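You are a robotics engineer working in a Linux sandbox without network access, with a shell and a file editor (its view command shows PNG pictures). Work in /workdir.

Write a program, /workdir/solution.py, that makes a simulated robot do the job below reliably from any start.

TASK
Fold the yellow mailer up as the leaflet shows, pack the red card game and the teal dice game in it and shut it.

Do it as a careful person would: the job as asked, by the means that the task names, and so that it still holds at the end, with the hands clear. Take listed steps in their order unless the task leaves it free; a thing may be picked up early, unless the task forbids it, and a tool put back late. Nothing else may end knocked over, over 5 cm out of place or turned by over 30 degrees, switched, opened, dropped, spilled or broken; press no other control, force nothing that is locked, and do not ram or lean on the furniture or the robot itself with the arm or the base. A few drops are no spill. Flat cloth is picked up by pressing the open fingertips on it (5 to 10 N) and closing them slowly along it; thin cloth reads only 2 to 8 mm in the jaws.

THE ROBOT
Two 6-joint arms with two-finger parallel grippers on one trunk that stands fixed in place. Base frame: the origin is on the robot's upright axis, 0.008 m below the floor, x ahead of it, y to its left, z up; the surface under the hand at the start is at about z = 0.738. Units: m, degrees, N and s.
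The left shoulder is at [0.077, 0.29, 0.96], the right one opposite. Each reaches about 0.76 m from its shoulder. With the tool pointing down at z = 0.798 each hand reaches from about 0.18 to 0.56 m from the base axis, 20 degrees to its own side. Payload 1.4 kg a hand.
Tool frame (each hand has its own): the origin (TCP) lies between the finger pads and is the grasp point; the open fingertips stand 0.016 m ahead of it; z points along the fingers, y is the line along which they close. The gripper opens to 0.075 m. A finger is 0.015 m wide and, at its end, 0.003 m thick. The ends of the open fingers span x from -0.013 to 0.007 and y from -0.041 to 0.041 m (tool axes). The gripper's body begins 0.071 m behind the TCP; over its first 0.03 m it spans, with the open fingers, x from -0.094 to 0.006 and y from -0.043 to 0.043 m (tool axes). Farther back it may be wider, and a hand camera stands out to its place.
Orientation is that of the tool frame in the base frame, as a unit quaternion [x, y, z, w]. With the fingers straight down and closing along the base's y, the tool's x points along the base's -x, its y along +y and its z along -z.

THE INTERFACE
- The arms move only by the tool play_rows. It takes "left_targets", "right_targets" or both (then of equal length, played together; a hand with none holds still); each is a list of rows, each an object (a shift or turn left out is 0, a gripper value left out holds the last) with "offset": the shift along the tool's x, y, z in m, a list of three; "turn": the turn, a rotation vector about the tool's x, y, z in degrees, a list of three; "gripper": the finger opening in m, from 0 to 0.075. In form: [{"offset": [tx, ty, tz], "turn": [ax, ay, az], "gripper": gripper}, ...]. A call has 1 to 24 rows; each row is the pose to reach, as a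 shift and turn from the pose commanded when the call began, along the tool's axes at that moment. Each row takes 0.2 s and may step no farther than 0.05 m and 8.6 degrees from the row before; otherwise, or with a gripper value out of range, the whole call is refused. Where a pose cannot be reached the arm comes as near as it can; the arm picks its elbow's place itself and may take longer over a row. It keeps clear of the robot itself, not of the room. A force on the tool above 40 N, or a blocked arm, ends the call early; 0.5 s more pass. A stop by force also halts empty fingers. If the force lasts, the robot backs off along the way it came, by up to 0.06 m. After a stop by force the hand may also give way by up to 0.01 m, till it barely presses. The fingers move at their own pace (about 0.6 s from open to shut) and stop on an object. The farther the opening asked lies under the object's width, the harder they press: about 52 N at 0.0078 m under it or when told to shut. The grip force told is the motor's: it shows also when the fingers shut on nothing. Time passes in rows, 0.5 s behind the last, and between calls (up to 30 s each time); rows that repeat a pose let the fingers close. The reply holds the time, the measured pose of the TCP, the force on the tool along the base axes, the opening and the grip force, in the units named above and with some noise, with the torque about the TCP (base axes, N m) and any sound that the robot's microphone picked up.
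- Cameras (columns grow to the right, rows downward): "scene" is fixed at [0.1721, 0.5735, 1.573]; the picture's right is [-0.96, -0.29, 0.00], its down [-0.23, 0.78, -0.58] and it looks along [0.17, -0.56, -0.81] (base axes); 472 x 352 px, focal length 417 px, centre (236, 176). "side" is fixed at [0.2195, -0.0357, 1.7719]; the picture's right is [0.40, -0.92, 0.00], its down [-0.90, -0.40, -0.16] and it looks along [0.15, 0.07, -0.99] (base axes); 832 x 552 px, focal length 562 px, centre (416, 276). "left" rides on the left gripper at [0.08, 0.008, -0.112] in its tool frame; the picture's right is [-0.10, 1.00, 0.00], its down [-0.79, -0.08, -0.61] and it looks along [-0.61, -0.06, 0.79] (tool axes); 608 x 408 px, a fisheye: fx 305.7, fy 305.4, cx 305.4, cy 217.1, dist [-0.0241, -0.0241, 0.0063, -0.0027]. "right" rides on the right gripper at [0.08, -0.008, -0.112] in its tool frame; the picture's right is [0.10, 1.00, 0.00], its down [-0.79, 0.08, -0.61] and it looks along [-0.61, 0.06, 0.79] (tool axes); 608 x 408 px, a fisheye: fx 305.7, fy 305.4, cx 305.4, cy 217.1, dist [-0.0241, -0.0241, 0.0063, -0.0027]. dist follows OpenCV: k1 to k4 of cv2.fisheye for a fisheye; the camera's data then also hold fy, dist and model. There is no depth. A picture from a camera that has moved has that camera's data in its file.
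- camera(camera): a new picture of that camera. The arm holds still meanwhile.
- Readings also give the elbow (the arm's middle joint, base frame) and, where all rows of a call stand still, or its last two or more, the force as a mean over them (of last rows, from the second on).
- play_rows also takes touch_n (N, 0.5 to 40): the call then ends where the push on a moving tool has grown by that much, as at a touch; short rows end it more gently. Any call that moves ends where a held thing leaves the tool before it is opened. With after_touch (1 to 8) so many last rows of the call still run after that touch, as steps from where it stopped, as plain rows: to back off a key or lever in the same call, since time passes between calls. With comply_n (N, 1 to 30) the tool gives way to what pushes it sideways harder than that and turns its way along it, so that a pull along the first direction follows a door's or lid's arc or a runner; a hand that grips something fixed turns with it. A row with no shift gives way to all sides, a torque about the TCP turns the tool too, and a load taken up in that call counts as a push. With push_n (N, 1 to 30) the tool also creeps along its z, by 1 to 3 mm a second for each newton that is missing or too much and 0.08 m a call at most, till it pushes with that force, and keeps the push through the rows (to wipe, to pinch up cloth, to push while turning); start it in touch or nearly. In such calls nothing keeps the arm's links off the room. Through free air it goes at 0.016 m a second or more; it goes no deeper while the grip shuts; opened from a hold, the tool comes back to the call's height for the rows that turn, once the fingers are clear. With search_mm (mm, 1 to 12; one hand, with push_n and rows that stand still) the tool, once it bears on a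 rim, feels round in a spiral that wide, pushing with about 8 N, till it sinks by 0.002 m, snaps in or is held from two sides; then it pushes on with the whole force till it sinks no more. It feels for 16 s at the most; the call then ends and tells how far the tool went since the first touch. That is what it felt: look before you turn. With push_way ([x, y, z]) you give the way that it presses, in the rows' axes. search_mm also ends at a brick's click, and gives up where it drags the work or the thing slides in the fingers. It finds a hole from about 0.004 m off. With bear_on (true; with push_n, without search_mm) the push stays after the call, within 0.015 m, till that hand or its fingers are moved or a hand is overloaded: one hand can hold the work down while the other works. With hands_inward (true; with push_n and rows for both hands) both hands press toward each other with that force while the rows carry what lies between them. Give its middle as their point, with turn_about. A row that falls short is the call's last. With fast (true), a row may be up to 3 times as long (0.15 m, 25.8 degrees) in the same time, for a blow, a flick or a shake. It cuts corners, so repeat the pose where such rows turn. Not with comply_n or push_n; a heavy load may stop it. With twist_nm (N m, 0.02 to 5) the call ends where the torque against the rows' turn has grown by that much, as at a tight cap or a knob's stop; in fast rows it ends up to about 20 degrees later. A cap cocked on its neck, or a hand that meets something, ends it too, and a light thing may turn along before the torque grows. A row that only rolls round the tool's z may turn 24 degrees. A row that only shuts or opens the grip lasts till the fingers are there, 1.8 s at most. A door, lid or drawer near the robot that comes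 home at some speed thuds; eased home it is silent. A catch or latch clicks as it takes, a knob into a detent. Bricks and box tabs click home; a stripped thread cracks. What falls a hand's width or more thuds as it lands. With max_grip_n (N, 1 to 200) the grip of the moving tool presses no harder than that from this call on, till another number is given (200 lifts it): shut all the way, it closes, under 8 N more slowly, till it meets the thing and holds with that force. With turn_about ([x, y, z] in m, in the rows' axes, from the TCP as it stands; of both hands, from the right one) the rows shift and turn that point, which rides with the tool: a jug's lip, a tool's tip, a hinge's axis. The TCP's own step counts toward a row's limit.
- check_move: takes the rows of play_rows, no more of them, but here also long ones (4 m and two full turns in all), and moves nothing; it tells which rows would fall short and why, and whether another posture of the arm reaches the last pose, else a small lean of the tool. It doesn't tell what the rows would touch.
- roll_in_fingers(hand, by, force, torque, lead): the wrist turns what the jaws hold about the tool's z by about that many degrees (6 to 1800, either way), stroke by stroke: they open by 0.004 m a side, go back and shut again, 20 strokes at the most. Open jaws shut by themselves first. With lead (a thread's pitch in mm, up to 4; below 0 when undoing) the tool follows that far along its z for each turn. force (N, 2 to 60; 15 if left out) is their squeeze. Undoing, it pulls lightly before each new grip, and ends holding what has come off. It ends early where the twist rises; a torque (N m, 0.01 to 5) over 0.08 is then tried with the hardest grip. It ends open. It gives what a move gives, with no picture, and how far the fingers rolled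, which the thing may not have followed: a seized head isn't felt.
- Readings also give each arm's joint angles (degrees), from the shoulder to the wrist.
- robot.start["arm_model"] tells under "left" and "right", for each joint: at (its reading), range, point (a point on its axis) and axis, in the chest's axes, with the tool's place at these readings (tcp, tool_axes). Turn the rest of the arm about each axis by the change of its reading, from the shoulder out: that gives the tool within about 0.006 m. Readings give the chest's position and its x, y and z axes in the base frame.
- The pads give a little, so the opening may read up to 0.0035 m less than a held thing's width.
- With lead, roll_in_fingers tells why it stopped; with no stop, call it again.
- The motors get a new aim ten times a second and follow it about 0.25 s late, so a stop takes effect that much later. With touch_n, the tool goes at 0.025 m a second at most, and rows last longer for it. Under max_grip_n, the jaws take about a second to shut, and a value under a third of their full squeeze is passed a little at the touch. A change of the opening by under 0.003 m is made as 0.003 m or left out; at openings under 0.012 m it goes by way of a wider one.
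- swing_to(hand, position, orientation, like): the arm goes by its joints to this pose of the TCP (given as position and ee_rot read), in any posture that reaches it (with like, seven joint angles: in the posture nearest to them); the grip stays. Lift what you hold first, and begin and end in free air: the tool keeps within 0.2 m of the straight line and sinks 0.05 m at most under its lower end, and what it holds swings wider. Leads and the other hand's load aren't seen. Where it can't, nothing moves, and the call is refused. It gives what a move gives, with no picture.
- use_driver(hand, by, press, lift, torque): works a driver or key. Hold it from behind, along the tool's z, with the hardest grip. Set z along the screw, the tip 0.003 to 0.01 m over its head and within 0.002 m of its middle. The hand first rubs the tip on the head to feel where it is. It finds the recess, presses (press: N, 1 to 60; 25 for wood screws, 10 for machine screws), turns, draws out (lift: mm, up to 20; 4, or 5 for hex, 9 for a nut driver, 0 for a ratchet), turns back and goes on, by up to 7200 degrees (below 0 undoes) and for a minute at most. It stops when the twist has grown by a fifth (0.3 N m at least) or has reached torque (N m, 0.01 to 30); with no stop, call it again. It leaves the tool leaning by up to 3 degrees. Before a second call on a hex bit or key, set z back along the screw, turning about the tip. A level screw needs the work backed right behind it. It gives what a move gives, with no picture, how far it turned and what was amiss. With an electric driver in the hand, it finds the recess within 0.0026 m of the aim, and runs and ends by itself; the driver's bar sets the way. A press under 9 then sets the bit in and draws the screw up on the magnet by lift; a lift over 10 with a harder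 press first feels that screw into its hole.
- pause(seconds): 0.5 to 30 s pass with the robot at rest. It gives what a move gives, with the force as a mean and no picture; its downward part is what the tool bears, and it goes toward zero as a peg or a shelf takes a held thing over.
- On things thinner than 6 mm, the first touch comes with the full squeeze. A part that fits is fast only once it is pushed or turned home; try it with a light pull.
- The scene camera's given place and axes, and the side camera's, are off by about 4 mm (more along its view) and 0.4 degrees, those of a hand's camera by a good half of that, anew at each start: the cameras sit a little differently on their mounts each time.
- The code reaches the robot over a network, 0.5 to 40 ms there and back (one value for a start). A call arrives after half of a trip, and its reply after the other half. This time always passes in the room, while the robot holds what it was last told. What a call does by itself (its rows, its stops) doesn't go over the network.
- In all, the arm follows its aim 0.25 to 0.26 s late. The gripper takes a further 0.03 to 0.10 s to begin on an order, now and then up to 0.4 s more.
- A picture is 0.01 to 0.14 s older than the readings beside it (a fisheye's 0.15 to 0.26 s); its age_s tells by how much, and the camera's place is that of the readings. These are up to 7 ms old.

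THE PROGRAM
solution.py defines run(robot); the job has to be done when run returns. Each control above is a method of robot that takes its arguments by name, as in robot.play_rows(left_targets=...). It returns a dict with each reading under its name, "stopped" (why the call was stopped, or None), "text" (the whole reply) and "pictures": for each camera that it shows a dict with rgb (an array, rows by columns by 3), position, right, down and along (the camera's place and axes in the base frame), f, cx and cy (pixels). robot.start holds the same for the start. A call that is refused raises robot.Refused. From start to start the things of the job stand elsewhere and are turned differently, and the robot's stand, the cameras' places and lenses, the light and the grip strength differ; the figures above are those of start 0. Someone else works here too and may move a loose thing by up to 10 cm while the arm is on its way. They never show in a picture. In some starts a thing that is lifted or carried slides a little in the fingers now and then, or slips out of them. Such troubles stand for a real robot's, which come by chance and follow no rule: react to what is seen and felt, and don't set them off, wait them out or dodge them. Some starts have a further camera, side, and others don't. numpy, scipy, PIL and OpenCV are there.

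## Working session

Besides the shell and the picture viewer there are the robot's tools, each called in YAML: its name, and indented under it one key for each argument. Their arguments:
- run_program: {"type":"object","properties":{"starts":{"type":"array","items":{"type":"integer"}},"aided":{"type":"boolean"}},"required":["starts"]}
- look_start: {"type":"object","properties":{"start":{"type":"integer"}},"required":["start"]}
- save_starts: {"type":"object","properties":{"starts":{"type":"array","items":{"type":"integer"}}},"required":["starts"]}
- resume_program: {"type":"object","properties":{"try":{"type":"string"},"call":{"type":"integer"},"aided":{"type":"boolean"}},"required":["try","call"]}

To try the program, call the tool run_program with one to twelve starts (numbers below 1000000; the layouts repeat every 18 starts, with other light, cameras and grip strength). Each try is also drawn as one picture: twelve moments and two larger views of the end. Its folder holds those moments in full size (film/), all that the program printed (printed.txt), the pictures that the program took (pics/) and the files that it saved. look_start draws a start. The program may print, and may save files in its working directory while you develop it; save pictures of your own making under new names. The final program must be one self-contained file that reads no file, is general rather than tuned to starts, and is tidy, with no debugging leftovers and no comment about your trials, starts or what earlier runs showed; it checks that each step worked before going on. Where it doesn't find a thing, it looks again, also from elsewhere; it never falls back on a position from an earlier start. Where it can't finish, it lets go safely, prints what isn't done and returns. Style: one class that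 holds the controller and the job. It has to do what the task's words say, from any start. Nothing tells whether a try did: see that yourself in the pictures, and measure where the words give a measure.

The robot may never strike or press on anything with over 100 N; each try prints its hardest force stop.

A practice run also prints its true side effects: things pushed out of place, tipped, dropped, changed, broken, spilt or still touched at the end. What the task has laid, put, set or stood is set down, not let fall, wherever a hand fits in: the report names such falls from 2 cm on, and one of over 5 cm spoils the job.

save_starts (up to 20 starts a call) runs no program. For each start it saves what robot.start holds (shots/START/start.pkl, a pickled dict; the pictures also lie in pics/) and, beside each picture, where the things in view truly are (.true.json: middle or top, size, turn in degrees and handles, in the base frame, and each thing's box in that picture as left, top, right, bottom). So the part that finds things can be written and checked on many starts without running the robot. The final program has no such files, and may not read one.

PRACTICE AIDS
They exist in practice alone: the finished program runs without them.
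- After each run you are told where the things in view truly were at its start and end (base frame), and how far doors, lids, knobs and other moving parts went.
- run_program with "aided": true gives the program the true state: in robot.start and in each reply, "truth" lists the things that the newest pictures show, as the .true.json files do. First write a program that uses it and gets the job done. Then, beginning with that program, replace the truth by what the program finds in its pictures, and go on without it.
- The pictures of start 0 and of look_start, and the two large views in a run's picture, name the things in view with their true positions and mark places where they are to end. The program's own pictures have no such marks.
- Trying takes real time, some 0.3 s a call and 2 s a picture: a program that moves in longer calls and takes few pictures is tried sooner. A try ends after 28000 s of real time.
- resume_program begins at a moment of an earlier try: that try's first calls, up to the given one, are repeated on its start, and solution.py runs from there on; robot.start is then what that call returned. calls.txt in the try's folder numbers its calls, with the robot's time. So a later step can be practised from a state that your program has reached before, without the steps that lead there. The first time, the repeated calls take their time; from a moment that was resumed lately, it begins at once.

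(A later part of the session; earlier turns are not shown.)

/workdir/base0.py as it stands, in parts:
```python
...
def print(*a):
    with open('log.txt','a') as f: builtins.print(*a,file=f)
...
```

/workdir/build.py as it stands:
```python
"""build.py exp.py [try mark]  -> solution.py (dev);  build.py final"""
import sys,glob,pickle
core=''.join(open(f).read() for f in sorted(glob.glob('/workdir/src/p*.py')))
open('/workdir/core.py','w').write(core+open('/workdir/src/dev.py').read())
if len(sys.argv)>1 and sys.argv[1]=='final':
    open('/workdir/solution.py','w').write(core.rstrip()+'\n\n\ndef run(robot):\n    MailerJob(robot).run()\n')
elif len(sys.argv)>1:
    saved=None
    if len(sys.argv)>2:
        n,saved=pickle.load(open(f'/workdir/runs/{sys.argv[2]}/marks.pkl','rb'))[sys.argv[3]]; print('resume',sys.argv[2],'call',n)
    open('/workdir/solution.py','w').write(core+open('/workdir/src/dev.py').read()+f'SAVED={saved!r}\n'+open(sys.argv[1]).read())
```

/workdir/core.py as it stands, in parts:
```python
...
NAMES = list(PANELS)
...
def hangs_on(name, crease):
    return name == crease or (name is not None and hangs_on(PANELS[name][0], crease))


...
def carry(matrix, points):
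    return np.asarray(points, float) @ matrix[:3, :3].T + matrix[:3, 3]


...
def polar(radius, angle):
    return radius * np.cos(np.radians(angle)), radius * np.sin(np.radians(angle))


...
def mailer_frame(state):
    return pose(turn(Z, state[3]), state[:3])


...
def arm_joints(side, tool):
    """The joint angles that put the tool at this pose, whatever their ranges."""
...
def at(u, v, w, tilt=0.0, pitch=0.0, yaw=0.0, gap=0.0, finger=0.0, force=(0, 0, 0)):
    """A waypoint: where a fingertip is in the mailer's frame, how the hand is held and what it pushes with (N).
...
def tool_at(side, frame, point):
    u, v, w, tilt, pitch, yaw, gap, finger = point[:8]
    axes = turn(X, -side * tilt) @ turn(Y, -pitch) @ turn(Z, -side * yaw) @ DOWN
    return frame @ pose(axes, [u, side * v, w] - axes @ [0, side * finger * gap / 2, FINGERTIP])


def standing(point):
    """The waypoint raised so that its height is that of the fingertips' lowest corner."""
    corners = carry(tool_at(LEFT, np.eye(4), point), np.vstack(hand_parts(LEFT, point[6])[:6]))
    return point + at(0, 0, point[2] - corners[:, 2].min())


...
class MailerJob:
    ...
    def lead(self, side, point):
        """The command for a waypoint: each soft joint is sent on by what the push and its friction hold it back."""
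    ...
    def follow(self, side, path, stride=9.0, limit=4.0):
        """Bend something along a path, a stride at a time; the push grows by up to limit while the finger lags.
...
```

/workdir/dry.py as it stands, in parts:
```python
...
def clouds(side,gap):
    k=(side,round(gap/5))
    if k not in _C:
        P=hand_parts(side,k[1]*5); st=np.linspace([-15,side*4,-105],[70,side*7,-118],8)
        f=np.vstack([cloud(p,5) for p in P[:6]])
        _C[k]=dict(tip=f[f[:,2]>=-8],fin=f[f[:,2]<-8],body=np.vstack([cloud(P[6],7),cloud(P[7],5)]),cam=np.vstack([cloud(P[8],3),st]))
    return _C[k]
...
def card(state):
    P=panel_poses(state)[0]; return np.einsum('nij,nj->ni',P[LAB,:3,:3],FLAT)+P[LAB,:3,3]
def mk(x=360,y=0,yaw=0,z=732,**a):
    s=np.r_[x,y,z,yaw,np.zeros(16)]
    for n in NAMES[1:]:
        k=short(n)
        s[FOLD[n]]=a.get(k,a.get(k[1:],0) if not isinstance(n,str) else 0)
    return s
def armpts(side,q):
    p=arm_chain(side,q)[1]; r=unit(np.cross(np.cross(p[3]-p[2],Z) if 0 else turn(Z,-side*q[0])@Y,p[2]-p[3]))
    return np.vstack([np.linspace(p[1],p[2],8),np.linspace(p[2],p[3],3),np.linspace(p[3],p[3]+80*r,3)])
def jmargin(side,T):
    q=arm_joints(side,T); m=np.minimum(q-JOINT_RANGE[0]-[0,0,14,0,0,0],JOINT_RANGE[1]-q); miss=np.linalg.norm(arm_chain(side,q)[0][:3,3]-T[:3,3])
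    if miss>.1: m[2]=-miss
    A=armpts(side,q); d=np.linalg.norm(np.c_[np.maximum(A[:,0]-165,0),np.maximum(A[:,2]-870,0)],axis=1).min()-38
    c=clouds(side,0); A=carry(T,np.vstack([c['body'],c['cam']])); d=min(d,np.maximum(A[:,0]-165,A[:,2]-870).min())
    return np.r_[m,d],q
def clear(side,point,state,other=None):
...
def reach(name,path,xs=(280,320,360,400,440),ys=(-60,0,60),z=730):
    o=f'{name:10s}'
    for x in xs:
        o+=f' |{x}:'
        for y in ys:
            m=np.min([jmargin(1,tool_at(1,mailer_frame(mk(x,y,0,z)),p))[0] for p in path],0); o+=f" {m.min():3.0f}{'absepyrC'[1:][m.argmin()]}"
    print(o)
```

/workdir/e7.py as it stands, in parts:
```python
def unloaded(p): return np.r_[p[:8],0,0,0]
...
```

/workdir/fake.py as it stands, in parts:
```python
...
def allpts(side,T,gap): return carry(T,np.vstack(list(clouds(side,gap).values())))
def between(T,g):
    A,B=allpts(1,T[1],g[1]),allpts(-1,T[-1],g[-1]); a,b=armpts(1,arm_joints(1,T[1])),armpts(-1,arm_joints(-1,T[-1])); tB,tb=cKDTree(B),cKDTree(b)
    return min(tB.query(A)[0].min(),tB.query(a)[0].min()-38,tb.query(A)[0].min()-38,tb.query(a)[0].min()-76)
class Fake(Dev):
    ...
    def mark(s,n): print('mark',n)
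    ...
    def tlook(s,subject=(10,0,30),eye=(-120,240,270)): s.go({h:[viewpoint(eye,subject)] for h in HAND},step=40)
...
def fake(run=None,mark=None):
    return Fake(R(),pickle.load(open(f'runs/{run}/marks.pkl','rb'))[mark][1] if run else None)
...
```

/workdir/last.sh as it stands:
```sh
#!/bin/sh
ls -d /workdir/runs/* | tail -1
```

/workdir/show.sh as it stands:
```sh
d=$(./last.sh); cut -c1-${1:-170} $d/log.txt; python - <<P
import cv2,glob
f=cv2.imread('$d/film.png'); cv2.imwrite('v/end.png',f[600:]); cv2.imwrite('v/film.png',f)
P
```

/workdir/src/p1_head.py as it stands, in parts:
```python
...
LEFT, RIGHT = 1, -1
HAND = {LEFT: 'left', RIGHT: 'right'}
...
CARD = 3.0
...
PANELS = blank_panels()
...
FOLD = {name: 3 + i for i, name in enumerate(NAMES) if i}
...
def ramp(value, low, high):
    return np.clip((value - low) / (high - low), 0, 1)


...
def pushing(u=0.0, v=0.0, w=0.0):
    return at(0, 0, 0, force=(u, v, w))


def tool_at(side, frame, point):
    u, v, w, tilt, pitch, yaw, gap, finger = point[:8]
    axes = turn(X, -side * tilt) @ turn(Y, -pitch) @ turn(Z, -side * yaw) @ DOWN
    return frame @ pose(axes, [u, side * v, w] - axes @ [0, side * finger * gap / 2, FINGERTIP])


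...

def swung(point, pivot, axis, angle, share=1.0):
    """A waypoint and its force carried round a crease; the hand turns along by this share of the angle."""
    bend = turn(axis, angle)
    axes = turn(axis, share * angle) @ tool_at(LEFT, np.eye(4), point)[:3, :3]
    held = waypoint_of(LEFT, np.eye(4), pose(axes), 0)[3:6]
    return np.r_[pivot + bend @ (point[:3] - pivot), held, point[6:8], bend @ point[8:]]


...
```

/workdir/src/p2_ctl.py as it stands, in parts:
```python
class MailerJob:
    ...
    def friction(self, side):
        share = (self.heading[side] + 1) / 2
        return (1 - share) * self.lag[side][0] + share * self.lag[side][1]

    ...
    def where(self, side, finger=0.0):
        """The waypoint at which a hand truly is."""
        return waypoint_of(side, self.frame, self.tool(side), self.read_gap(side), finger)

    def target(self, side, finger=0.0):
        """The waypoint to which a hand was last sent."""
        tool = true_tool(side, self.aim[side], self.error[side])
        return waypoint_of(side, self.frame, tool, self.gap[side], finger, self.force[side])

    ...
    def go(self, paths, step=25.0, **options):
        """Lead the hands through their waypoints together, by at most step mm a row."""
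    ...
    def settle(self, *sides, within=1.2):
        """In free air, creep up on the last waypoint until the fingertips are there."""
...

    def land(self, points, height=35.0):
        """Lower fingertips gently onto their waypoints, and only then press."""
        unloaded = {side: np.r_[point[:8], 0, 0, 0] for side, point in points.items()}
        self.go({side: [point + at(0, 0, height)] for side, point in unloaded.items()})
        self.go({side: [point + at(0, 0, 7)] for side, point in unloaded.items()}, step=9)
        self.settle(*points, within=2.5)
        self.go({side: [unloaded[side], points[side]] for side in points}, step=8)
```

```bash
cd /workdir && ./show.sh
```

```text
 42 r[194 131 5] e[-3 0 1] F[1.1 -8.2 -1.7] g50 M[381 -54 733] -13
 43 r[194 131 7] e[-3 1 -6] F[-1.2 -7.8 2.2] g50 Rw=3
 44 r[194 131 11] e[-3 1 -5] F[-0.7 -8.3 1.9] g50 Rw=7
 45 r[194 131 15] e[-3 2 -5] F[-0.7 -8.6 2.3] g50 Rw=12
 46 r[194 130 19] e[-3 2 -3] F[-0.1 -8.5 1.9] g50 Rw=18
 47 r[194 126 27] e[-3 1 0] F[0.9 -7.9 0.8] g50 Rw=28
 48 r[196 85 48] e[-1 -36 14] F[0.6 -0.5 1. ] g49 Rw=10 M[381 -55 733] -13
 49 r[194 145 29] e[-1 0 0] F[-0.3 -0. -0.1] g49 
 50 r[196 111 3] e[1 11 -3] F[0.5 -2.8 -0.8] g49 Rw=17
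== MARK pried call 50 t 58.6 Rw=17 M[381 -55 733] -13
 56 r[189 101 23] e[-3 1 -6] F[-0.1 -0.2 1.6] g49 back=6 lid=2 Rw=23 M[379 -49 733] -13
 57 r[182 98 42] e[-5 -2 -3] F[-0.2 -0.1 2. ] g49 back=12 lid=5 Rw=29
 58 r[172 98 61] e[-7 -2 -3] F[-0.1 -0.3 2. ] g49 back=20 lid=7 Rw=33
 59 r[161 98 77] e[-5 -2 -6] F[-1.7 0.6 3.2] g49 back=28 Rw=34
 60 r[146 99 92] e[-6 -1 -6] F[-1.5 -0.1 2.6] g49 back=38 Rw=35
 61 r[127 100 105] e[-7 0 -7] F[-1.4 -0.6 2.4] g49 back=49
 62 r[105 101 115] e[-7 1 -9] F[-1.4 -0.9 2.1] g49 back=60 Rw=36
 63 r[86 102 120] e[-7 2 -10] F[-2. -0.5 2. ] g49 back=69
 64 r[157 150 97] e[0 0 -2] F[-0.4 0.7 0.3] g49 back=27 lid=0 Rw=18
== MARK half call 64 t 83.2 back=27 Rw=18 M[379 -49 733] -13
 65 r[121 77 12] e[-5 5 -4] F[0.3 -1.1 -0.2] g0 Rw=20
 66 r[117 76 20] e[-4 4 -7] F[0.2 -0.5 0.4] g0 back=32 Rw=21
 67 r[113 76 26] e[-5 4 -6] F[-0.5 -0.9 1.8] g0 back=40 lid=-2 Rbe=1 Rw=20
 68 r[107 76 33] e[-5 4 -7] F[-2.2 -0.7 3.3] g0 back=49 lid=-7 Rw=19
 69 r[101 77 37] e[-3 5 -9] F[-3.5 -0.9 3.8] g0 back=55 lid=-14 Rbe=5
 70 r[96 78 41] e[-2 6 -10] F[-4.4 -1. 4. ] g0 back=61 lid=-17 Rbe=12 Rw=18
 71 r[94 79 43] e[3 7 -12] F[-5.9 -0.6 4.4] g0 back=65 Rbe=14 Rw=15
 72 r[88 79 45] e[1 7 -11] F[-6.4 -1.2 4. ] g0 back=70 lid=-18 Rbe=16 Rw=11
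 73 r[77 81 48] e[-4 9 -10] F[-6. -2.2 2.6] g0 back=83 lid=-10 Rbe=8 Rw=-8
 74 r[63 81 48] e[-4 9 -12] F[-6.3 -2.3 1.4] g0 back=100 lid=-9 Rbe=2 Rw=-17
 75 r[44 77 47] e[-5 5 -10] F[-5.6 -0.3 -0.1] g0 back=121 lid=-10 Rw=-1
== MARK up call 75 t 97.7 back=121 lid=-10 Rbe=2 Rw=-1 M[379 -49 733] -13
END t 97.7 calls 75 back=121 lid=-10 Rbe=2 Rw=-1 M[379 -49 733] -13
```

```bash
cd /workdir
cat > t.py <<'E'
from fake import *
j=fake(); import itertools
def cmd(side,p): j.heading[side][:]=0; return j.lead(side,p)[0]
def arc(a,v,tilt,pit,N,T,r=57):
    c,s=polar(1,a); return at(-64-r*c,v,4+r*s,tilt,pit,90,30 if N else 0,-1,force=(N*c+T*s,0,-N*s+T*c))
res=[]
for uh,vh,th,ph,yh in itertools.product((10,30),(0,),(35,48),(-15,0,15),(-30,0,45,90)):
    o=[]
    for X0,Y0,yaw in ((390,-50,-10),(390,40,8)):
        j.state=mk(X0,Y0,yaw); H=cmd(1,standing(at(uh,vh,3,th,ph,yh,force=(-4,0,-16))))
        o.append([min(between({1:H,-1:cmd(-1,p)},{1:0,-1:p[6]}) for p in P) for P in ([arc(a,25,35,8,11,5.6) for a in (20,50,80)],[arc(a,55,40,10,0,7,47) for a in (90,122)])]+[jmargin(1,H)[0].min()])
    res.append((np.min(o),uh,vh,th,ph,yh,np.round(o).astype(int).tolist()))
for r in sorted(res)[::-1][:10]: print(r[1:])
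for v,t,pi in ((25,35,8),(25,25,8),(25,35,3)): reach(f'W{t} {pi}',[arc(0,v,t,pi,1,0,67)],xs=(340,360,380,400))
E
python t.py
```

```text
(10, 0, 35, 0, -30, [[61, 97, 52], [59, 96, 57]])
(10, 0, 35, 0, 0, [[61, 100, 51], [65, 106, 63]])
(10, 0, 48, 0, 0, [[79, 116, 50], [83, 119, 55]])
(10, 0, 48, 0, -30, [[80, 117, 50], [81, 119, 55]])
(30, 0, 35, 0, -30, [[51, 93, 48], [52, 90, 58]])
(30, 0, 48, 0, 45, [[54, 70, 51], [47, 79, 54]])
(30, 0, 35, 15, -30, [[73, 116, 57], [75, 116, 47]])
(30, 0, 35, 0, 0, [[61, 99, 47], [64, 104, 65]])
(30, 0, 48, 0, 0, [[79, 116, 47], [81, 118, 55]])
(30, 0, 48, 0, -30, [[72, 117, 47], [76, 114, 55]])
W35 8      |340:   3C   3C   3C |360:  23C  23C  17e |380:  41e  30e  21e |400:  45e  33e  25e
W25 8      |340:   3C   3C   3C |360:  23C  23C  23C |380:  43C  38e  28e |400:  54e  42e  31e
W35 3      |340:  11C  11C  11C |360:  31C  30e  21e |380:  45e  34e  25e |400:  48e  37e  29e
```

```bash
cd /workdir && cat > t.py <<'E'
from fake import *
import itertools
def gapto(side,p,st):
    T=tool_at(side,mailer_frame(st),p); t=cKDTree(card(st)[np.isin(LAB,[NAMES.index(n) for n in NAMES if hangs_on(n,'back')])])
    return min(t.query(allpts(side,T,0))[0].min(),t.query(armpts(side,arm_joints(side,T)))[0].min()-38)-1.5
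j=fake(); res=[]
for uh,vh,th,ph,yh in itertools.product((-30,),(20,),(35,45),(25,35,42),(60,80,100,120)):
    H=standing(at(uh,vh,3,th,ph,yh,force=(0,0,-17))); o=[]
    for X0,Y0,yaw in ((370,-50,-10),(370,40,8)):
        j.state=mk(X0,Y0,yaw); T=j.lead(1,H)[0]; m=jmargin(1,T)[0]; o+=[gapto(1,H,mk(X0,Y0,yaw,back=130,lid=7)),m.min()]
    c=clouds(1,0); o.append(carry(tool_at(1,np.eye(4),H),np.vstack([c['cam'],c['body']]))[:,2].min())
    res.append((min(o),th,ph,yh,np.round(o).astype(int).tolist()))
for r in sorted(res)[::-1][:7]: print(r[1:])
E
python t.py
```

```text
(45, 25, 80, [-7, 35, -7, -10, 10])
(45, 25, 100, [-13, 29, -16, 0, 18])
(35, 35, 100, [-18, 4, -13, -11, 30])
(35, 35, 80, [-19, 15, -18, -11, 22])
(35, 42, 80, [-12, -2, -8, -19, 12])
(45, 25, 120, [-19, 5, -19, -13, 26])
(35, 25, 60, [-19, 25, -19, -22, 30])
```

```bash
cd /workdir && python - <<'E'
s=open('src/p1_head.py').read()
s=s.replace('''def tool_at(''','''def unloaded(point):
    return np.r_[point[:8], 0, 0, 0]


def tool_at(''')
s=s.replace('''def swung(point, pivot, axis, angle, share=1.0):
    """A waypoint and its force carried round a crease; the hand turns along by this share of the angle."""
''','''def swung(point, crease, angle, share=0.0):
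    """A waypoint and its force carried round a crease; the hand turns along by this share of the angle."""
    _, place, way, _ = PANELS[crease if crease in PANELS else (crease, LEFT)]
    pivot, axis = np.r_[place, CARD / 2], np.array([way[1], -way[0], 0])
''')
open('src/p1_head.py','w').write(s)
s=open('src/p2_ctl.py').read()
s=s[:s.index("    def land(")]+'''    def land(self, points):
        """Lower fingertips gently onto their waypoints, and only then press."""
        self.go({side: [unloaded(point) + at(0, 0, 35)] for side, point in points.items()})
        self.go({side: [unloaded(point) + at(0, 0, 7)] for side, point in points.items()}, step=9)
        self.settle(*points, within=2.5)
        self.go({side: [unloaded(point), point] for side, point in points.items()}, step=8)

    def rise(self, *sides, height=40.0):
        """Stop pushing and lift the fingertips straight up."""
        here = {side: unloaded(self.target(side)) for side in sides}
        self.go({side: [point, point + at(0, 0, height)] for side, point in here.items()}, step=15)

    def hover(self, points, height=90.0):
        self.go({side: [np.r_[point[:2], height, unloaded(point)[3:]]] for side, point in points.items()})

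'''
open('src/p2_ctl.py','w').write(s)
s=open('src/p4_job.py').read().rstrip()+'''

    def pry(self, side, crease, edge, outward, resistance, angle, hold):
        """Get a panel off the table: a fingertip presses end-on against its edge and carries it up by friction."""
        squeeze = pushing(*-(2 * resistance + 1) * outward)
        start = {side: edge + at(*9 * outward, force=-3.5 * Z), -side: hold}
        self.hover(start)
        self.land(start)
        counter = pushing(*0.6 * squeeze[8:] * [-1, 1, 0])
        self.go({side: [edge + squeeze + pushing(w=-3.5), edge + squeeze], -side: [hold + counter]}, step=5)
        lifted = self.follow(side, [swung(edge + squeeze + pushing(w=resistance * ramp(a, 0, 13)), crease, a)
                                    for a in np.linspace(0, angle, 20)], stride=7)
        self.go({side: [swung(edge, crease, angle * share) for share in (0.9, 0.65, 0.4)]
                 + [swung(edge + at(*14 * outward), crease, 0.4 * angle)], -side: [hold]}, step=8)
        return lifted

    def slide(self, goal):
        """Drag the mailer to another place and turn (x, y, yaw) with two fingertips on its floor."""
        press = standing(at(20, 55, CARD, 25, 0, 60, force=-7 * Z))
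        self.hover(dict.fromkeys(HAND, press))
        self.land(dict.fromkeys(HAND, press))
        self.state[[0, 1, 3]] = goal
        self.go({side: [press] for side in HAND}, step=8)
        for _ in range(3):
            self.go({side: [self.target(side) + pushing(*0.12 * (press - self.where(side))[:2])] for side in HAND})
        self.rise(*HAND)

    def lift_lid(self, side):
        """Bend one wing up, and with a finger under it raise the lid and the back wall halfway."""
        edge = standing(at(197, 131.5, 0, 12, 34, gap=50, finger=1))
        self.pry(side, 'wing', edge, Y, 3.7, 50, standing(at(190, 25, CARD, 25, 34, force=-15 * Z)))
        fork = standing(at(195, 100, 3, 57, 20, gap=50, finger=1))
        self.go({side: [fork + at(0, 48, 22), fork + at(0, 38, 3), fork]}, step=9)
        self.go({side: [self.where(side, 1) * (np.arange(11) < 2) + fork * (np.arange(11) >= 2)]})
        self.rise(-side)
        self.land({-side: standing(at(-15, 20, CARD, 40, 25, 90, force=-17 * Z))})
        self.follow(side, [swung(fork + pushing(0, -0.5, 2.5 * ramp(a, 0, 25)), 'back', a, 0.3)
                           for a in range(0, 96, 5)], stride=22)
        self.go({side: [swung(fork, 'back', a, 0.3) for a in (90, 70, 50, 38)]
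                 + [swung(fork + at(0, 55, 20), 'back', 38, 0.3)]}, step=15)
        self.rise(-side)

    def crease_back(self, side, angle):
        """Press the back wall so far over the floor that it springs back to upright."""
        def behind(a, across=62.0, force=(0, 0, 0)):
            return swung(at(184, across, -6, 68, 5, force=force), 'back', a)

        rest = self.state[FOLD['back']]
        hold = standing(at(-25, 25, CARD, 43, 25, 80, force=-17 * Z))
        self.hover({side: behind(rest - 14, 165), -side: hold})
        self.land({-side: hold})
        self.go({side: [behind(rest - 14, 165), behind(rest - 14)]}, step=15)
        self.follow(side, [behind(a, force=2.8 * ramp(a, rest, rest + 25) * (Z - 0.5 * ramp(a, 70, 110) * X))
                           for a in np.linspace(rest - 14, 122, 20)], stride=22)
        self.go({-side: [unloaded(hold), unloaded(hold) + at(0, 20, 15), unloaded(hold) + at(0, 130, 50)]}, step=15)
        self.follow(side, [behind(a, force=2.8 * (Z - 0.7 * ramp(-a, -175, -135) * X))
                           for a in np.linspace(122, angle, 20)], stride=14)
        self.go({side: [behind(a) for a in np.linspace(angle, 70, 8)] + [behind(70, 165)]}, step=20)

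    def raise_front(self, side):
        hold = standing(at(0, 5, CARD, 42, 22, force=-19 * Z))
        self.pry(side, 'front', standing(at(-123, 25, 0, 30, 8, 90, 50, -1)), -X, 5.4, 76, hold)
        self.rise(*HAND, height=70)

    def crease_front(self, side, angle):
        def against(a, effort):
            over = ramp(a, 75, 100)
            point = swung(at(-123 + 11 * over, 25, -3, 38, 10, 90, force=effort * Z), 'front', a)
            return point + at(0, 0, 5 * ramp(a, 100, 170) - 11 * (1 - over), force=0.6 * effort * (1 - over) * X)

        rest = self.state[FOLD['front']]
        hold = standing(at(20, 10, CARD, 45, 22, force=(-3, 0, -17)))
        self.hover({side: against(rest, 0) + at(-14, 0, 0), -side: hold})
        self.land({-side: hold})
        self.go({side: [against(rest, 0) + at(-14, 0, 0), against(rest, 0)]}, step=12)
        self.follow(side, [against(a, 6 * ramp(a, rest - 5, rest + 25)) for a in np.linspace(rest, angle, 30)])
        self.go({side: [against(a, 0) for a in np.linspace(angle, 85, 7)] + [against(85, 0) + at(-12, 0, 10)]}, step=12)
        self.rise(*HAND, height=70)

'''
open('src/p4_job.py','w').write(s)
E
cat > e9.py <<'E'
def experiment(j):
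    W=-1; j.VERB=True
    j.lift_lid(W); j.VERB=False; j.state[FOLD['back']]=42; j.tlook(); j.mark('half')
    j.slide((405,-20,-5)); j.tlook(); j.mark('work')
    j.VERB=True; j.crease_back(W,163); j.VERB=False; j.state[FOLD['back']]=82; j.tlook(); j.mark('back')
    j.VERB=True; j.raise_front(W); j.VERB=False; j.state[FOLD['front']]=35; j.tlook(); j.mark('front1')
    if j.state[FOLD['front']]<20: return
    j.VERB=True; j.crease_front(W,174); j.VERB=False; j.state[FOLD['front']]=88; j.tlook(); j.mark('front')
E
python build.py; python fake.py e9.py 012_start3 drag; python build.py e9.py 012_start3 drag
```

```text
mark half
call 68 hands 2 at 4/5 margin 35 p [20 55 90 25  0 60  0] [20 55 90 25  0 60  0]
call 69 hands 3 at 0/2 margin 40 p [20 55 41 25  0 60  0] [20 55 41 25  0 60  0]
call 70 hands 4 at 0/3 margin 45 p [20 55 13 25  0 60  0] [20 55 13 25  0 60  0]
call 71 hands 4 at 0/2 margin 49 p [20 55  6 25  0 60  0] [20 55  6 25  0 60  0]
call 72 hands 9 at 2/4 margin 50 p [20 55  6 25  0 60  0] [20 55  6 25  0 60  0]
call 73 hands 9 at 0/1 margin 54 p [20 55  6 25  0 60  0] [20 55  6 25  0 60  0]
call 74 hands 9 at 0/1 margin 54 p [20 55  6 25  0 60  0] [20 55  6 25  0 60  0]
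call 75 hands 9 at 0/1 margin 54 p [20 55  6 25  0 60  0] [20 55  6 25  0 60  0]
call 76 hands 2 at 2/3 margin 47 p [20 55 46 25  0 60  0] [20 55 46 25  0 60  0]
call 77 hands 2 at 0/4 margin 44 p [-65 123 192  24  12  64  75] [-65 123 192  24  12  64  75]
mark work
mark back
call 106 hands 63 at 4/5 margin -4 C [-98  27   6  30   8  90  50] [ 0  5  7 42 22  0  0]
mark front1
mark front
resume 012_start3 call 36
```

```bash
cd /workdir && sed -i 's/at(20, 55, CARD, 25, 0, 60, force/at(25, 62, CARD, 30, 0, 50, force/' src/p4_job.py && python build.py && cat > t.py <<'E'
from fake import *
j=fake('012_start3','drag'); j.state=mk(405,-20,-5,j.state[2]); print(j.error[1][:9],j.error[-1][:9])
for h,p in ((1,standing(at(0,5,3,42,22,force=-19*Z))),(-1,standing(at(-132,25,0,30,8,90,50,-1,force=-3.5*Z))),(-1,standing(at(-132,25,0,30,8,90,50,-1)))):
    T=j.lead(h,p)[0]; m,q=jmargin(h,T); c=clouds(h,0); print(m,q); print(armpts(h,q)[[0,7,10,13]].round().tolist(),carry(T,c['body']).min(0),carry(T,c['cam']).min(0))
E
python t.py
```

```text
[ 0.2 -0.5  0.6 -0.6 -0.5 -3.1 -0.4  0.4  1.2] [ 0.3 -0.3 -0.2  1.1  1.6  1.7  0.4 -0.4 -1.2]
[143.3  65.4  51.5  78.3  72.3  74.9  34.5] [ 29.7  52.6 123.5  -9.7  74.3  43.1]
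[[259.0, 186.0, 1120.0], [326.0, 148.0, 880.0], [341.0, 139.0, 808.0], [409.0, 101.0, 827.0]] [289.7  52.4 691.2] [199.5  80.5 742.1]
[127.1  91.   35.8  76.5  74.6  82.1  60.3] [ 45.9  27.  139.2 -11.5  76.6 -35.9]
[[157.0, -199.0, 1195.0], [238.0, -116.0, 971.0], [260.0, -93.0, 904.0], [311.0, -41.0, 939.0]] [ 225.3 -133.9  782.2] [ 245.8 -206.8  782.2]
[127.1  93.3  37.4  74.7  74.   82.6  70.2] [ 45.9  24.7 137.6 -13.3  76.  -35.4]
[[151.0, -206.0, 1200.0], [242.0, -112.0, 985.0], [269.0, -84.0, 921.0], [316.0, -35.0, 962.0]] [ 235.2 -126.4  798.5] [ 259.4 -190.7  791.4]
```

```bash
cd /workdir && sed -i 's/at(0, 5, CARD, 42, 22, force/at(-12, 5, CARD, 44, 8, force/; s/at(20, 10, CARD, 45, 22, force/at(14, 12, CARD, 45, 27, force/' src/p4_job.py && sed -i 's/405,-20/412,-20/' e9.py && python build.py && python fake.py e9.py 012_start3 drag; python build.py e9.py 012_start3 drag; cat > t.py <<'E'
from dry import *
clear(1,standing(at(-12,5,3,44,8)),mk(412,back=82,front=76))
for a in (90,130,174): clear(1,standing(at(14,12,3,45,27)),mk(412,back=82,front=a))
E
python t.py
```

```text
mark half
call 76 hands 23 at 0/3 margin 48 p [25 62 46 30  0 50  0] [25 62 46 30  0 50  0]
call 77 hands 16 at 0/4 margin 44 p [-65 123 192  24  12  64  75] [-65 123 192  24  12  64  75]
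mark work
mark back
mark front1
mark front
resume 012_start3 call 36
[-12   5   6  44   8   0   0]  tip:0floor fin:-1back body:-0back cam:17Lfe arm:-17 low:21/102 q [ 25  46 112  -9  56  38]
[14 12  7 45 27  0  0]  tip:0floor fin:3Lw body:6Lbe cam:14front arm:36 low:18/98 q [ 26  44 126 -38  69  47]
[14 12  7 45 27  0  0]  tip:0floor fin:0front body:-0Lfe cam:37front arm:36 low:18/98 q [ 26  44 126 -38  69  47]
[14 12  7 45 27  0  0]  tip:0floor fin:3Lw body:6Lbe cam:54front arm:36 low:18/98 q [ 26  44 126 -38  69  47]
```

```bash
cd /workdir && cat >> fake.py <<'E'
def gapto(side,p,st,skip=('floor',)):
    T=tool_at(side,mailer_frame(st),p); keep=~np.isin(LAB,[NAMES.index(n) for n in skip]); t=cKDTree(card(st)[keep])
    return min(t.query(allpts(side,T,p[6]))[0].min(),t.query(armpts(side,arm_joints(side,T)))[0].min()-33)-1.5
def cmd(j,side,p): j.heading[side][:]=0; return j.lead(side,p)[0]
E
cat > t.py <<'E'
from fake import *
j=fake(); import itertools
def arc(a,v,tilt,pit,N,T,r=57):
    c,s=polar(1,a); return at(-64-r*c,v,4+r*s,tilt,pit,90,50 if N else 0,-1,force=(N*c+T*s,0,-N*s+T*c))
res=[]
for uh,vh,th,ph,yh in itertools.product((10,35),(25,),(40,),(5,14,22),(60,80,100)):
    o=[]
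    for X0,Y0,yaw in ((400,-50,-10),(400,40,8)):
        j.state=mk(X0,Y0,yaw); h=standing(at(uh,vh,3,th,ph,yh,force=(-5,0,-17))); H=cmd(j,1,h)
        o.append([min(between({1:H,-1:cmd(j,-1,p)},{1:0,-1:p[6]}) for p in P) for P in ([arc(a,15,38,8,11,5.6) for a in (20,50,80)],[arc(a,28,46,10,0,7,47) for a in (90,125,170)])]+[gapto(1,h,mk(X0,Y0,yaw,back=82,front=a,Rw=18)) for a in (80,140)]+[jmargin(1,H)[0].min()])
    res.append((np.min(o),uh,vh,th,ph,yh,np.round(np.min(o,0)).astype(int).tolist()))
for r in res: print(r[1:])
E
python t.py | paste - -
```

```text
(10, 25, 40, 5, 60, [38, 59, -23, -23, 51])	(10, 25, 40, 5, 80, [46, 68, -10, -10, 48])
(10, 25, 40, 5, 100, [39, 68, 6, 6, 44])	(10, 25, 40, 14, 60, [45, 70, 4, 3, 35])
(10, 25, 40, 14, 80, [35, 67, 20, -1, 39])	(10, 25, 40, 14, 100, [32, 64, 20, 1, 37])
(10, 25, 40, 22, 60, [38, 70, 0, 3, 12])	(10, 25, 40, 22, 80, [29, 62, 8, 0, 34])
(10, 25, 40, 22, 100, [28, 60, 8, 0, 31])	(35, 25, 40, 5, 60, [36, 61, -24, -24, 56])
(35, 25, 40, 5, 80, [48, 60, -31, -31, 54])	(35, 25, 40, 5, 100, [48, 73, -20, -20, 50])
(35, 25, 40, 14, 60, [53, 67, -14, -14, 48])	(35, 25, 40, 14, 80, [42, 70, 0, 0, 45])
(35, 25, 40, 14, 100, [35, 66, 13, 6, 42])	(35, 25, 40, 22, 60, [42, 72, -1, -1, 33])
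(35, 25, 40, 22, 80, [32, 65, 19, 7, 39])	(35, 25, 40, 22, 100, [29, 62, 24, 5, 36])
```

```bash
cd /workdir && python - <<'E'
s=open('src/p4_job.py').read()
s=s.replace("at(-12, 5, CARD, 44, 8, force","at(8, 15, CARD, 40, 17, 92, force").replace("at(-123, 25, 0, 30, 8, 90, 50, -1)","at(-123, 18, 0, 36, 8, 90, 50, -1)")
s=s.replace("at(14, 12, CARD, 45, 27, force=(-3, 0, -17))","at(37, 20, CARD, 40, 19, 92, force=(-3, 0, -18))")
a=s.index("            over = ramp(a, 75, 100)"); b=s.index("        rest = self.state[FOLD['front']]")
s=s[:a]+'''            over = ramp(a, 75, 100)
            force = effort * (Z + np.tan(np.radians(np.clip(98 - a, 0, 55))) * X)
            point = swung(at(-123 + 11 * over, 22, -3, 40, 10, 90, force=force), 'front', a)
            return point + at(0, 0, 5 * ramp(a, 100, 170) - 11 * (1 - over))

'''+s[b:]
open('src/p4_job.py','w').write(s)
E
python build.py && python fake.py e9.py 012_start3 drag 15; python build.py e9.py 012_start3 drag
```

```text
mark half
mark work
mark back
call 102 hands 2 at 3/5 margin 39 e [-107   20   93   36    8   90   50] [ 8 15 90 40 17 92  0]
call 105 hands 5 at 1/4 margin 33 e [-107   20    7   36    8   90   50] [ 8 15  8 40 17 92  0]
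call 119 hands 11 at 2/5 margin 36 e [ 8 15 78 40 17 92  0] [-101   20  113   36    8   90   50]
call 120 hands 7 at 0/4 margin 44 p [-65 123 192  24  12  64  75] [-65 123 192  24  12  64  75]
mark front1
mark front
resume 012_start3 call 36
```

resume_program:
  try: "012_start3"
  call: 36
  aided: true

```text
start 3: the program ran to its end; ended at 175 s after 95 calls; force stops 0; side effects: mailer flap is still touched; picture: runs/035_start3/film.png
truly, at the start (base frame, m): yellow mailer middle [0.369, -0.066, 0.733], turned -104.0 degrees; red card game middle [0.392, 0.307, 0.743], turned 127.0 degrees; yellow mailer inside top [0.372, -0.067, 0.735], turned -104.0 degrees; teal dice game middle [0.482, -0.372, 0.744], turned -94.0 degrees; yellow mailer left front ear middle [0.307, 0.071, 0.733], turned to -0.0 degrees (shut 90.0, open 0.0); yellow mailer right outer wall middle [0.339, -0.186, 0.733], turned to 0.0 degrees (shut 90.0, open 0.0); yellow mailer right wall top middle [0.332, -0.218, 0.733], turned to 0.0 degrees (shut 90.0, open 0.0); yellow mailer left outer wall middle [0.398, 0.053, 0.733], turned to 0.0 degrees (shut 90.0, open 0.0); yellow mailer right back ear middle [0.43, -0.203, 0.733], turned to 0.0 degrees (shut 90.0, open 0.0); yellow mailer left wall top middle [0.405, 0.085, 0.733], turned to 0.0 degrees (shut 90.0, open 0.0); yellow mailer right inner wall middle [0.324, -0.249, 0.733], turned to 0.0 degrees (shut 90.0, open 0.0); yellow mailer left inner wall middle [0.413, 0.117, 0.733], turned to 0.0 degrees (shut 90.0, open 0.0); yellow mailer right front ear middle [0.251, -0.159, 0.733], turned to -0.0 degrees (shut 90.0, open 0.0); yellow mailer front wall middle [0.278, -0.044, 0.733], turned to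 0.0 degrees (shut 90.0, open 0.0); yellow mailer back wall middle [0.46, -0.088, 0.733], turned to -0.0 degrees (shut 90.0, open 0.0); yellow mailer left back ear middle [0.486, 0.027, 0.733], turned to 0.0 degrees (shut 90.0, open 0.0)
truly, at the end (base frame, m): yellow mailer middle [0.297, -0.087, 0.733], turned 138.0 degrees; red card game middle [0.392, 0.307, 0.743], turned 127.0 degrees; yellow mailer inside top [0.295, -0.09, 0.735], turned 138.0 degrees; teal dice game middle [0.482, -0.372, 0.744], turned -94.0 degrees; yellow mailer tuck flap middle [0.295, -0.09, 0.922], turned to -48.9 degrees (shut 90.0, open 0.0); yellow mailer lid middle [0.278, -0.109, 0.845], turned to 31.9 degrees (shut 90.0, open 0.0); yellow mailer right lid wing middle [0.205, -0.036, 0.842], turned to 18.5 degrees (shut 90.0, open 0.0); yellow mailer left lid wing middle [0.356, -0.178, 0.846], turned to 0.1 degrees (shut 90.0, open 0.0); yellow mailer back wall middle [0.255, -0.135, 0.763], turned to 90.8 degrees (shut 90.0, open 0.0); yellow mailer right back ear middle [0.166, -0.057, 0.762], turned to -1.2 degrees (shut 90.0, open 0.0); yellow mailer left back ear middle [0.343, -0.214, 0.762], turned to -1.3 degrees (shut 90.0, open 0.0); yellow mailer right front ear middle [0.27, 0.06, 0.733], turned to 0.0 degrees (shut 90.0, open 0.0); yellow mailer right outer wall middle [0.205, -0.006, 0.733], turned to 0.0 degrees (shut 90.0, open 0.0); yellow mailer front wall middle [0.359, -0.018, 0.733], turned to 0.1 degrees (shut 90.0, open 0.0); yellow mailer left outer wall middle [0.389, -0.169, 0.733], turned to 0.0 degrees (shut 90.0, open 0.0); yellow mailer right wall top middle [0.181, 0.016, 0.733], turned to -0.3 degrees (shut 90.0, open 0.0)
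truly, parts that move: yellow mailer left front ear turns from 90 (shut) to 0 (open) degrees: -0 at the start, -0 to 0.3 on the way, 0.2 at the end; yellow mailer right outer wall turns from 90 (shut) to 0 (open) degrees: 0 at the start, 0 to 0.5 on the way, 0 at the end; yellow mailer right wall top turns from 90 (shut) to 0 (open) degrees: 0 at the start, -0.3 to 0.2 on the way, -0.3 at the end; yellow mailer left outer wall turns from 90 (shut) to 0 (open) degrees: 0 at the start, -0.2 to 0.3 on the way, 0 at the end; yellow mailer right back ear turns from 90 (shut) to 0 (open) degrees: 0 at the start, -10.9 to 0 on the way, -1.2 at the end; yellow mailer left wall top turns from 90 (shut) to 0 (open) degrees: 0 at the start, 0 to 0 on the way, 0 at the end; yellow mailer right inner wall turns from 90 (shut) to 0 (open) degrees: 0 at the start, -0.2 to 0 on the way, -0.2 at the end; yellow mailer left inner wall turns from 90 (shut) to 0 (open) degrees: 0 at the start, 0 to 0 on the way, 0 at the end
```

```bash
cd /workdir && ./show.sh 130
```

```text
 37 r[198 141 90] e[1 0 0] F[0.1 -0.1 -0. ] g49 l[188 22 91] e[-2 -3 1] F[0.2 0.3 -0.2] g0 M[381 -54 733] -13
 38 r[195 141 38] e[-2 0 -1] F[-0.3 0. 0.1] g49 l[190 23 45] e[0 -2 3] F[0.1 0.2 -0.3] g0 
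 39 r[196 141 11] e[-1 1 0] F[-0. 0.1 -0.1] g49 l[189 22 16] e[-1 -3 2] F[-0.2 0.4 -0.1] g0 
 42 r[197 139 5] e[0 -1 1] F[0.2 0.1 -3.9] g49 l[192 25 14] e[2 0 6] F[0.4 -0.4 -16.2] g0 
 43 r[193 131 6] e[-4 0 2] F[1.7 -9. -2.4] g50 l[191 21 15] e[1 -4 8] F[0.8 -5.3 -16.8] g0 Rw=1
 44 r[193 131 7] e[-4 1 -4] F[-0. -8.8 1.7] g50 Rw=2
 45 r[193 131 10] e[-4 0 -3] F[0.1 -9.1 2.3] g50 Rw=7 M[382 -55 733] -13
 46 r[193 130 16] e[-4 1 -1] F[0.7 -9.8 1.3] g50 Rw=14
 47 r[193 129 18] e[-4 3 -4] F[-0.1 -10.1 1.6] g50 Rw=16
 48 r[193 127 24] e[-4 1 0] F[0.8 -10.6 -0. ] g50 Rw=23
 49 r[194 126 26] e[-3 4 -4] F[-0.3 -10.7 0.2] g50 Rw=26
 50 r[191 79 41] e[-6 -42 9] F[0.9 -5. -0.6] g49 Rw=11
 51 r[196 140 21] e[-1 -1 -4] F[-0.7 0.5 1.7] g49 l[192 24 14] e[2 -1 6] F[1. -0.7 -17.2] g0 
 52 r[197 108 3] e[2 8 -3] F[0.1 -1.7 -0.3] g49 Rw=19
 53 r[197 111 4] e[1 3 -3] F[-0.2 -0.3 0.5] g49 
 54 l[190 25 44] e[0 0 -4] F[-0.1 0.7 0.4] g0 Rw=16 M[382 -54 734] -13
 55 l[-14 20 43] e[1 0 0] F[-0.1 0. 0.3] g0 
 56 l[-16 20 14] e[-1 0 -1] F[-0.5 0.4 0.8] g0 
 57 l[-11 17 14] e[4 -3 6] F[-0.1 0.1 -17.8] g0 back=1 M[382 -54 733] -13
 58 r[191 105 22] e[-1 5 -6] F[0. -1.4 1.2] g49 back=4 lid=1 Rw=28
 59 r[185 103 40] e[-3 3 -4] F[0.1 -1.5 2. ] g49 back=10 lid=4 Rw=32
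 60 r[177 101 57] e[-4 1 -4] F[-0.3 -1.2 2.3] g50 back=17 lid=7 Rw=36
 61 r[166 101 73] e[-4 1 -5] F[-1.5 -0.8 3.1] g50 back=26 Rw=38
 62 r[153 102 88] e[-5 2 -5] F[-1.4 -1.5 2.9] g50 back=36
 63 r[136 102 102] e[-6 2 -5] F[-1.6 -1.8 2.3] g49 back=46 Rw=39
 64 r[115 102 113] e[-6 2 -6] F[-2.1 -1.8 1.9] g49 back=58 Rw=38
 65 r[91 103 120] e[-6 3 -8] F[-2. -1.8 1.4] g49 back=70 Rw=37
 66 r[64 103 122] e[-8 3 -10] F[-1.6 -2.1 1. ] g49 back=84 Rw=34
 67 r[43 105 123] e[-4 5 -9] F[-1. -2.9 0. ] g49 back=94 Rw=32 M[382 -55 733] -13
 68 r[151 155 101] e[0 0 -1] F[-0.3 0.5 0.3] g49 back=39 lid=1 Rw=19
 69 l[-14 19 48] e[1 -1 0] F[-0. 0.2 0.3] g0 
look [384.4 -55.1 732.4 -13.3] d [3.1 0.4 0.4] 0.91 398 Rw=19 M[382 -55 733] -13
== MARK half call 72 t 93.5 Rw=19 M[382 -55 733] -13
look [399.4 -31.6 732.4 -11.4] d [-12.6 -11.6 -6.4] 0.70 311 Rw=19 M[399 -30 733] -11
== MARK work call 84 t 107.1 Rw=19 M[399 -30 733] -11
 85 r[173 166 90] e[-1 1 0] F[0.1 -0.4 0.2] g0 l[-25 26 89] e[0 1 -1] F[0.4 -0.4 -0.2] g0 back=36 lid=-0
 86 l[-26 25 43] e[-1 0 0] F[0.7 -0.6 -0.5] g0 
 87 l[-26 26 13] e[-1 1 -2] F[0.5 -0.4 0. ] g0 
 88 l[-19 21 13] e[6 -4 5] F[-1. 0.8 -16.8] g0 
 89 r[172 65 49] e[-1 3 -2] F[-0.2 -0.4 -0.3] g0 back=39 Rw=21
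 90 r[161 64 63] e[-2 2 -7] F[-0.1 -0.1 0.2] g0 back=46 Rw=23
 91 r[149 63 78] e[-3 1 -5] F[-0.4 -0. 0.4] g0 back=52 lid=1 Rw=25
 92 r[130 61 94] e[-8 -1 -3] F[-0.4 -0.2 0.8] g0 back=61 lid=2 Rw=26
 93 r[104 62 106] e[-11 0 -4] F[-0.2 -1.3 0.6] g0 back=73 Rw=19
 94 r[79 63 111] e[-7 1 -9] F[-1.1 0.1 0.5] g0 back=85 lid=4
 95 r[56 64 111] e[-2 2 -11] F[-1.1 0. 0.9] g0 back=97
 96 r[36 65 107] e[3 3 -10] F[-1. -0.4 0.6] g0 back=107
 97 r[32 65 108] e[20 3 -2] F[-3.5 -0.1 -0.3] g0 back=111 lid=0 tuck=-3 M[398 -30 733] -12
 98 r[27 66 106] e[18 4 -2] F[-5.1 0.1 -1.9] g0 back=115 lid=-4 tuck=-6
 99 r[22 66 104] e[15 4 -3] F[-6. -0.4 -2.9] g0 back=117 lid=-7 tuck=-7 M[397 -31 733] -14
 100 r[21 66 104] e[14 4 -3] F[-7. -0.5 -3.3] g0 back=118 lid=-8 tuck=-8
  KEY 101 the left forearm leant on something, up to 4 N 
 101 r[20 66 104] e[13 4 -4] F[-7.5 -0.5 -3.5] g0 back=119 lid=-10 tuck=-9 M[396 -31 733] -14
 102 r[20 66 104] e[13 4 -4] F[-7.5 -0.5 -3.5] g0 
 103 r[20 66 104] e[13 4 -4] F[-7.5 -0.5 -3.5] g0 
 104 r[20 66 104] e[13 4 -4] F[-7.5 -0.5 -3.5] g0 
 105 r[20 66 104] e[13 4 -4] F[-7.5 -0.5 -3.5] g0 
 106 r[20 66 104] e[13 4 -4] F[-7.5 -0.5 -3.5] g0 
  KEY 107 the left forearm leant on something, up to 4 N 
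 107 l[-24 156 57] e[1 1 -1] F[0.1 -0.2 0.5] g0 back=73 lid=1 tuck=-1 M[326 1 733] -54
 108 r[-15 67 86] e[-10 5 -14] F[0.1 -1. -0.5] g0 back=69 M[325 2 733] -54
 109 r[-26 65 72] e[1 3 -8] F[-0. 0.1 -0.4] g0 back=68 M[323 4 733] -55
 110 r[-35 64 60] e[4 2 -4] F[0.4 -1.1 0.1] g0 back=67 M[321 7 733] -56
 111 r[-43 64 47] e[3 2 -3] F[0.1 -0.7 -0. ] g0 back=66 M[320 8 733] -56
 112 r[-47 63 42] e[2 1 -2] F[0. 0.1 0.2] g0 back=65 M[319 9 733] -57
 113 r[112 165 111] e[0 0 0] F[-0.1 -0.1 -0. ] g0 back=64 lid=0 M[319 15 733] -57
look [377.4 1.2 732.4 -16. ] d [-22. 32.8 -4.6] 0.02 9 back=80 lid=2 tuck=-0 Rw=19 M[305 22 733] -66
== MARK back call 116 t 153.7 back=80 lid=2 tuck=-0 Rw=19 M[305 22 733] -66
 117 r[-109 26 92] e[23 8 2] F[-3.7 -2.9 -2.4] g50 l[15 24 93] e[7 9 3] F[0.4 -1.9 -1.7] g0 back=135 lid=-2 tuck=-64 Lo=-0 Lbe=-1 
 118 r[-104 10 57] e[28 -8 18] F[-2.8 -6.3 -9.6] g49 l[20 50 34] e[12 35 -9] F[-1.5 -5.5 1.1] g0 back=141 lid=29 tuck=-103 Ro=0 Rb
 119 r[-127 7 19] e[5 -11 8] F[-1. 0.7 -0.6] g50 l[11 18 14] e[3 3 0] F[-0.1 -0.8 0.2] g0 lid=50 tuck=-53 Rt=-0 Ri=-0 Rbe=-11 M[29
 123 r[-132 2 14] e[0 -16 10] F[0.7 1.2 -4.6] g50 l[8 15 7] e[0 0 0] F[-1.2 0.8 -17.5] g0 back=140 lid=53 tuck=-51 Rbe=-10 Rw=13 M
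 124 r[-113 6 14] e[10 -12 11] F[6.6 -1.9 -2.3] g49 l[9 14 7] e[1 -1 0] F[-0.7 -4. -25.8] g0 lid=56 Rbe=-9 Rw=10 M[296 -106 733] 2
 125 r[-112 9 16] e[10 -9 5] F[6.4 0.3 3.3] g49 Rw=11
 126 r[-48 15 44] e[70 -3 19] F[2.4 -2.7 -2.3] g50 back=136 lid=48 tuck=-50 Lo=0 Rbe=-4 Rw=17 M[295 -110 733] 233
 127 r[-129 27 36] e[-3 9 -4] F[0.8 -1.4 -1.4] g50 l[10 15 11] e[2 0 3] F[1.1 -1.3 -22.7] g0 lid=49 tuck=-49 Rbe=-2 Rw=18 M[288 -1
 128 l[7 14 78] e[-1 -1 1] F[0.5 0.6 -0.6] g0 r[-104 29 109] e[-3 9 -4] F[0.9 -1.8 -1.3] g50 back=116 lid=37 Rbe=-1 Rw=19 M[294 -9
look [376.4 6. 732.4 -11. ] d [-1.1 4.8 5. ] 0.01 3 back=91 lid=32 tuck=-49 Lbe=-1 Rt=-0 Rbe=-1 Rw=19 M[297 -87 733] 228
== MARK front1 call 131 t 175.3 back=91 lid=32 tuck=-49 Lbe=-1 Rt=-0 Rbe=-1 Rw=19 M[297 -87 733] 228
END t 175.3 calls 131 back=91 lid=32 tuck=-49 Lbe=-1 Rt=-0 Rbe=-1 Rw=19 M[297 -87 733] 228
```

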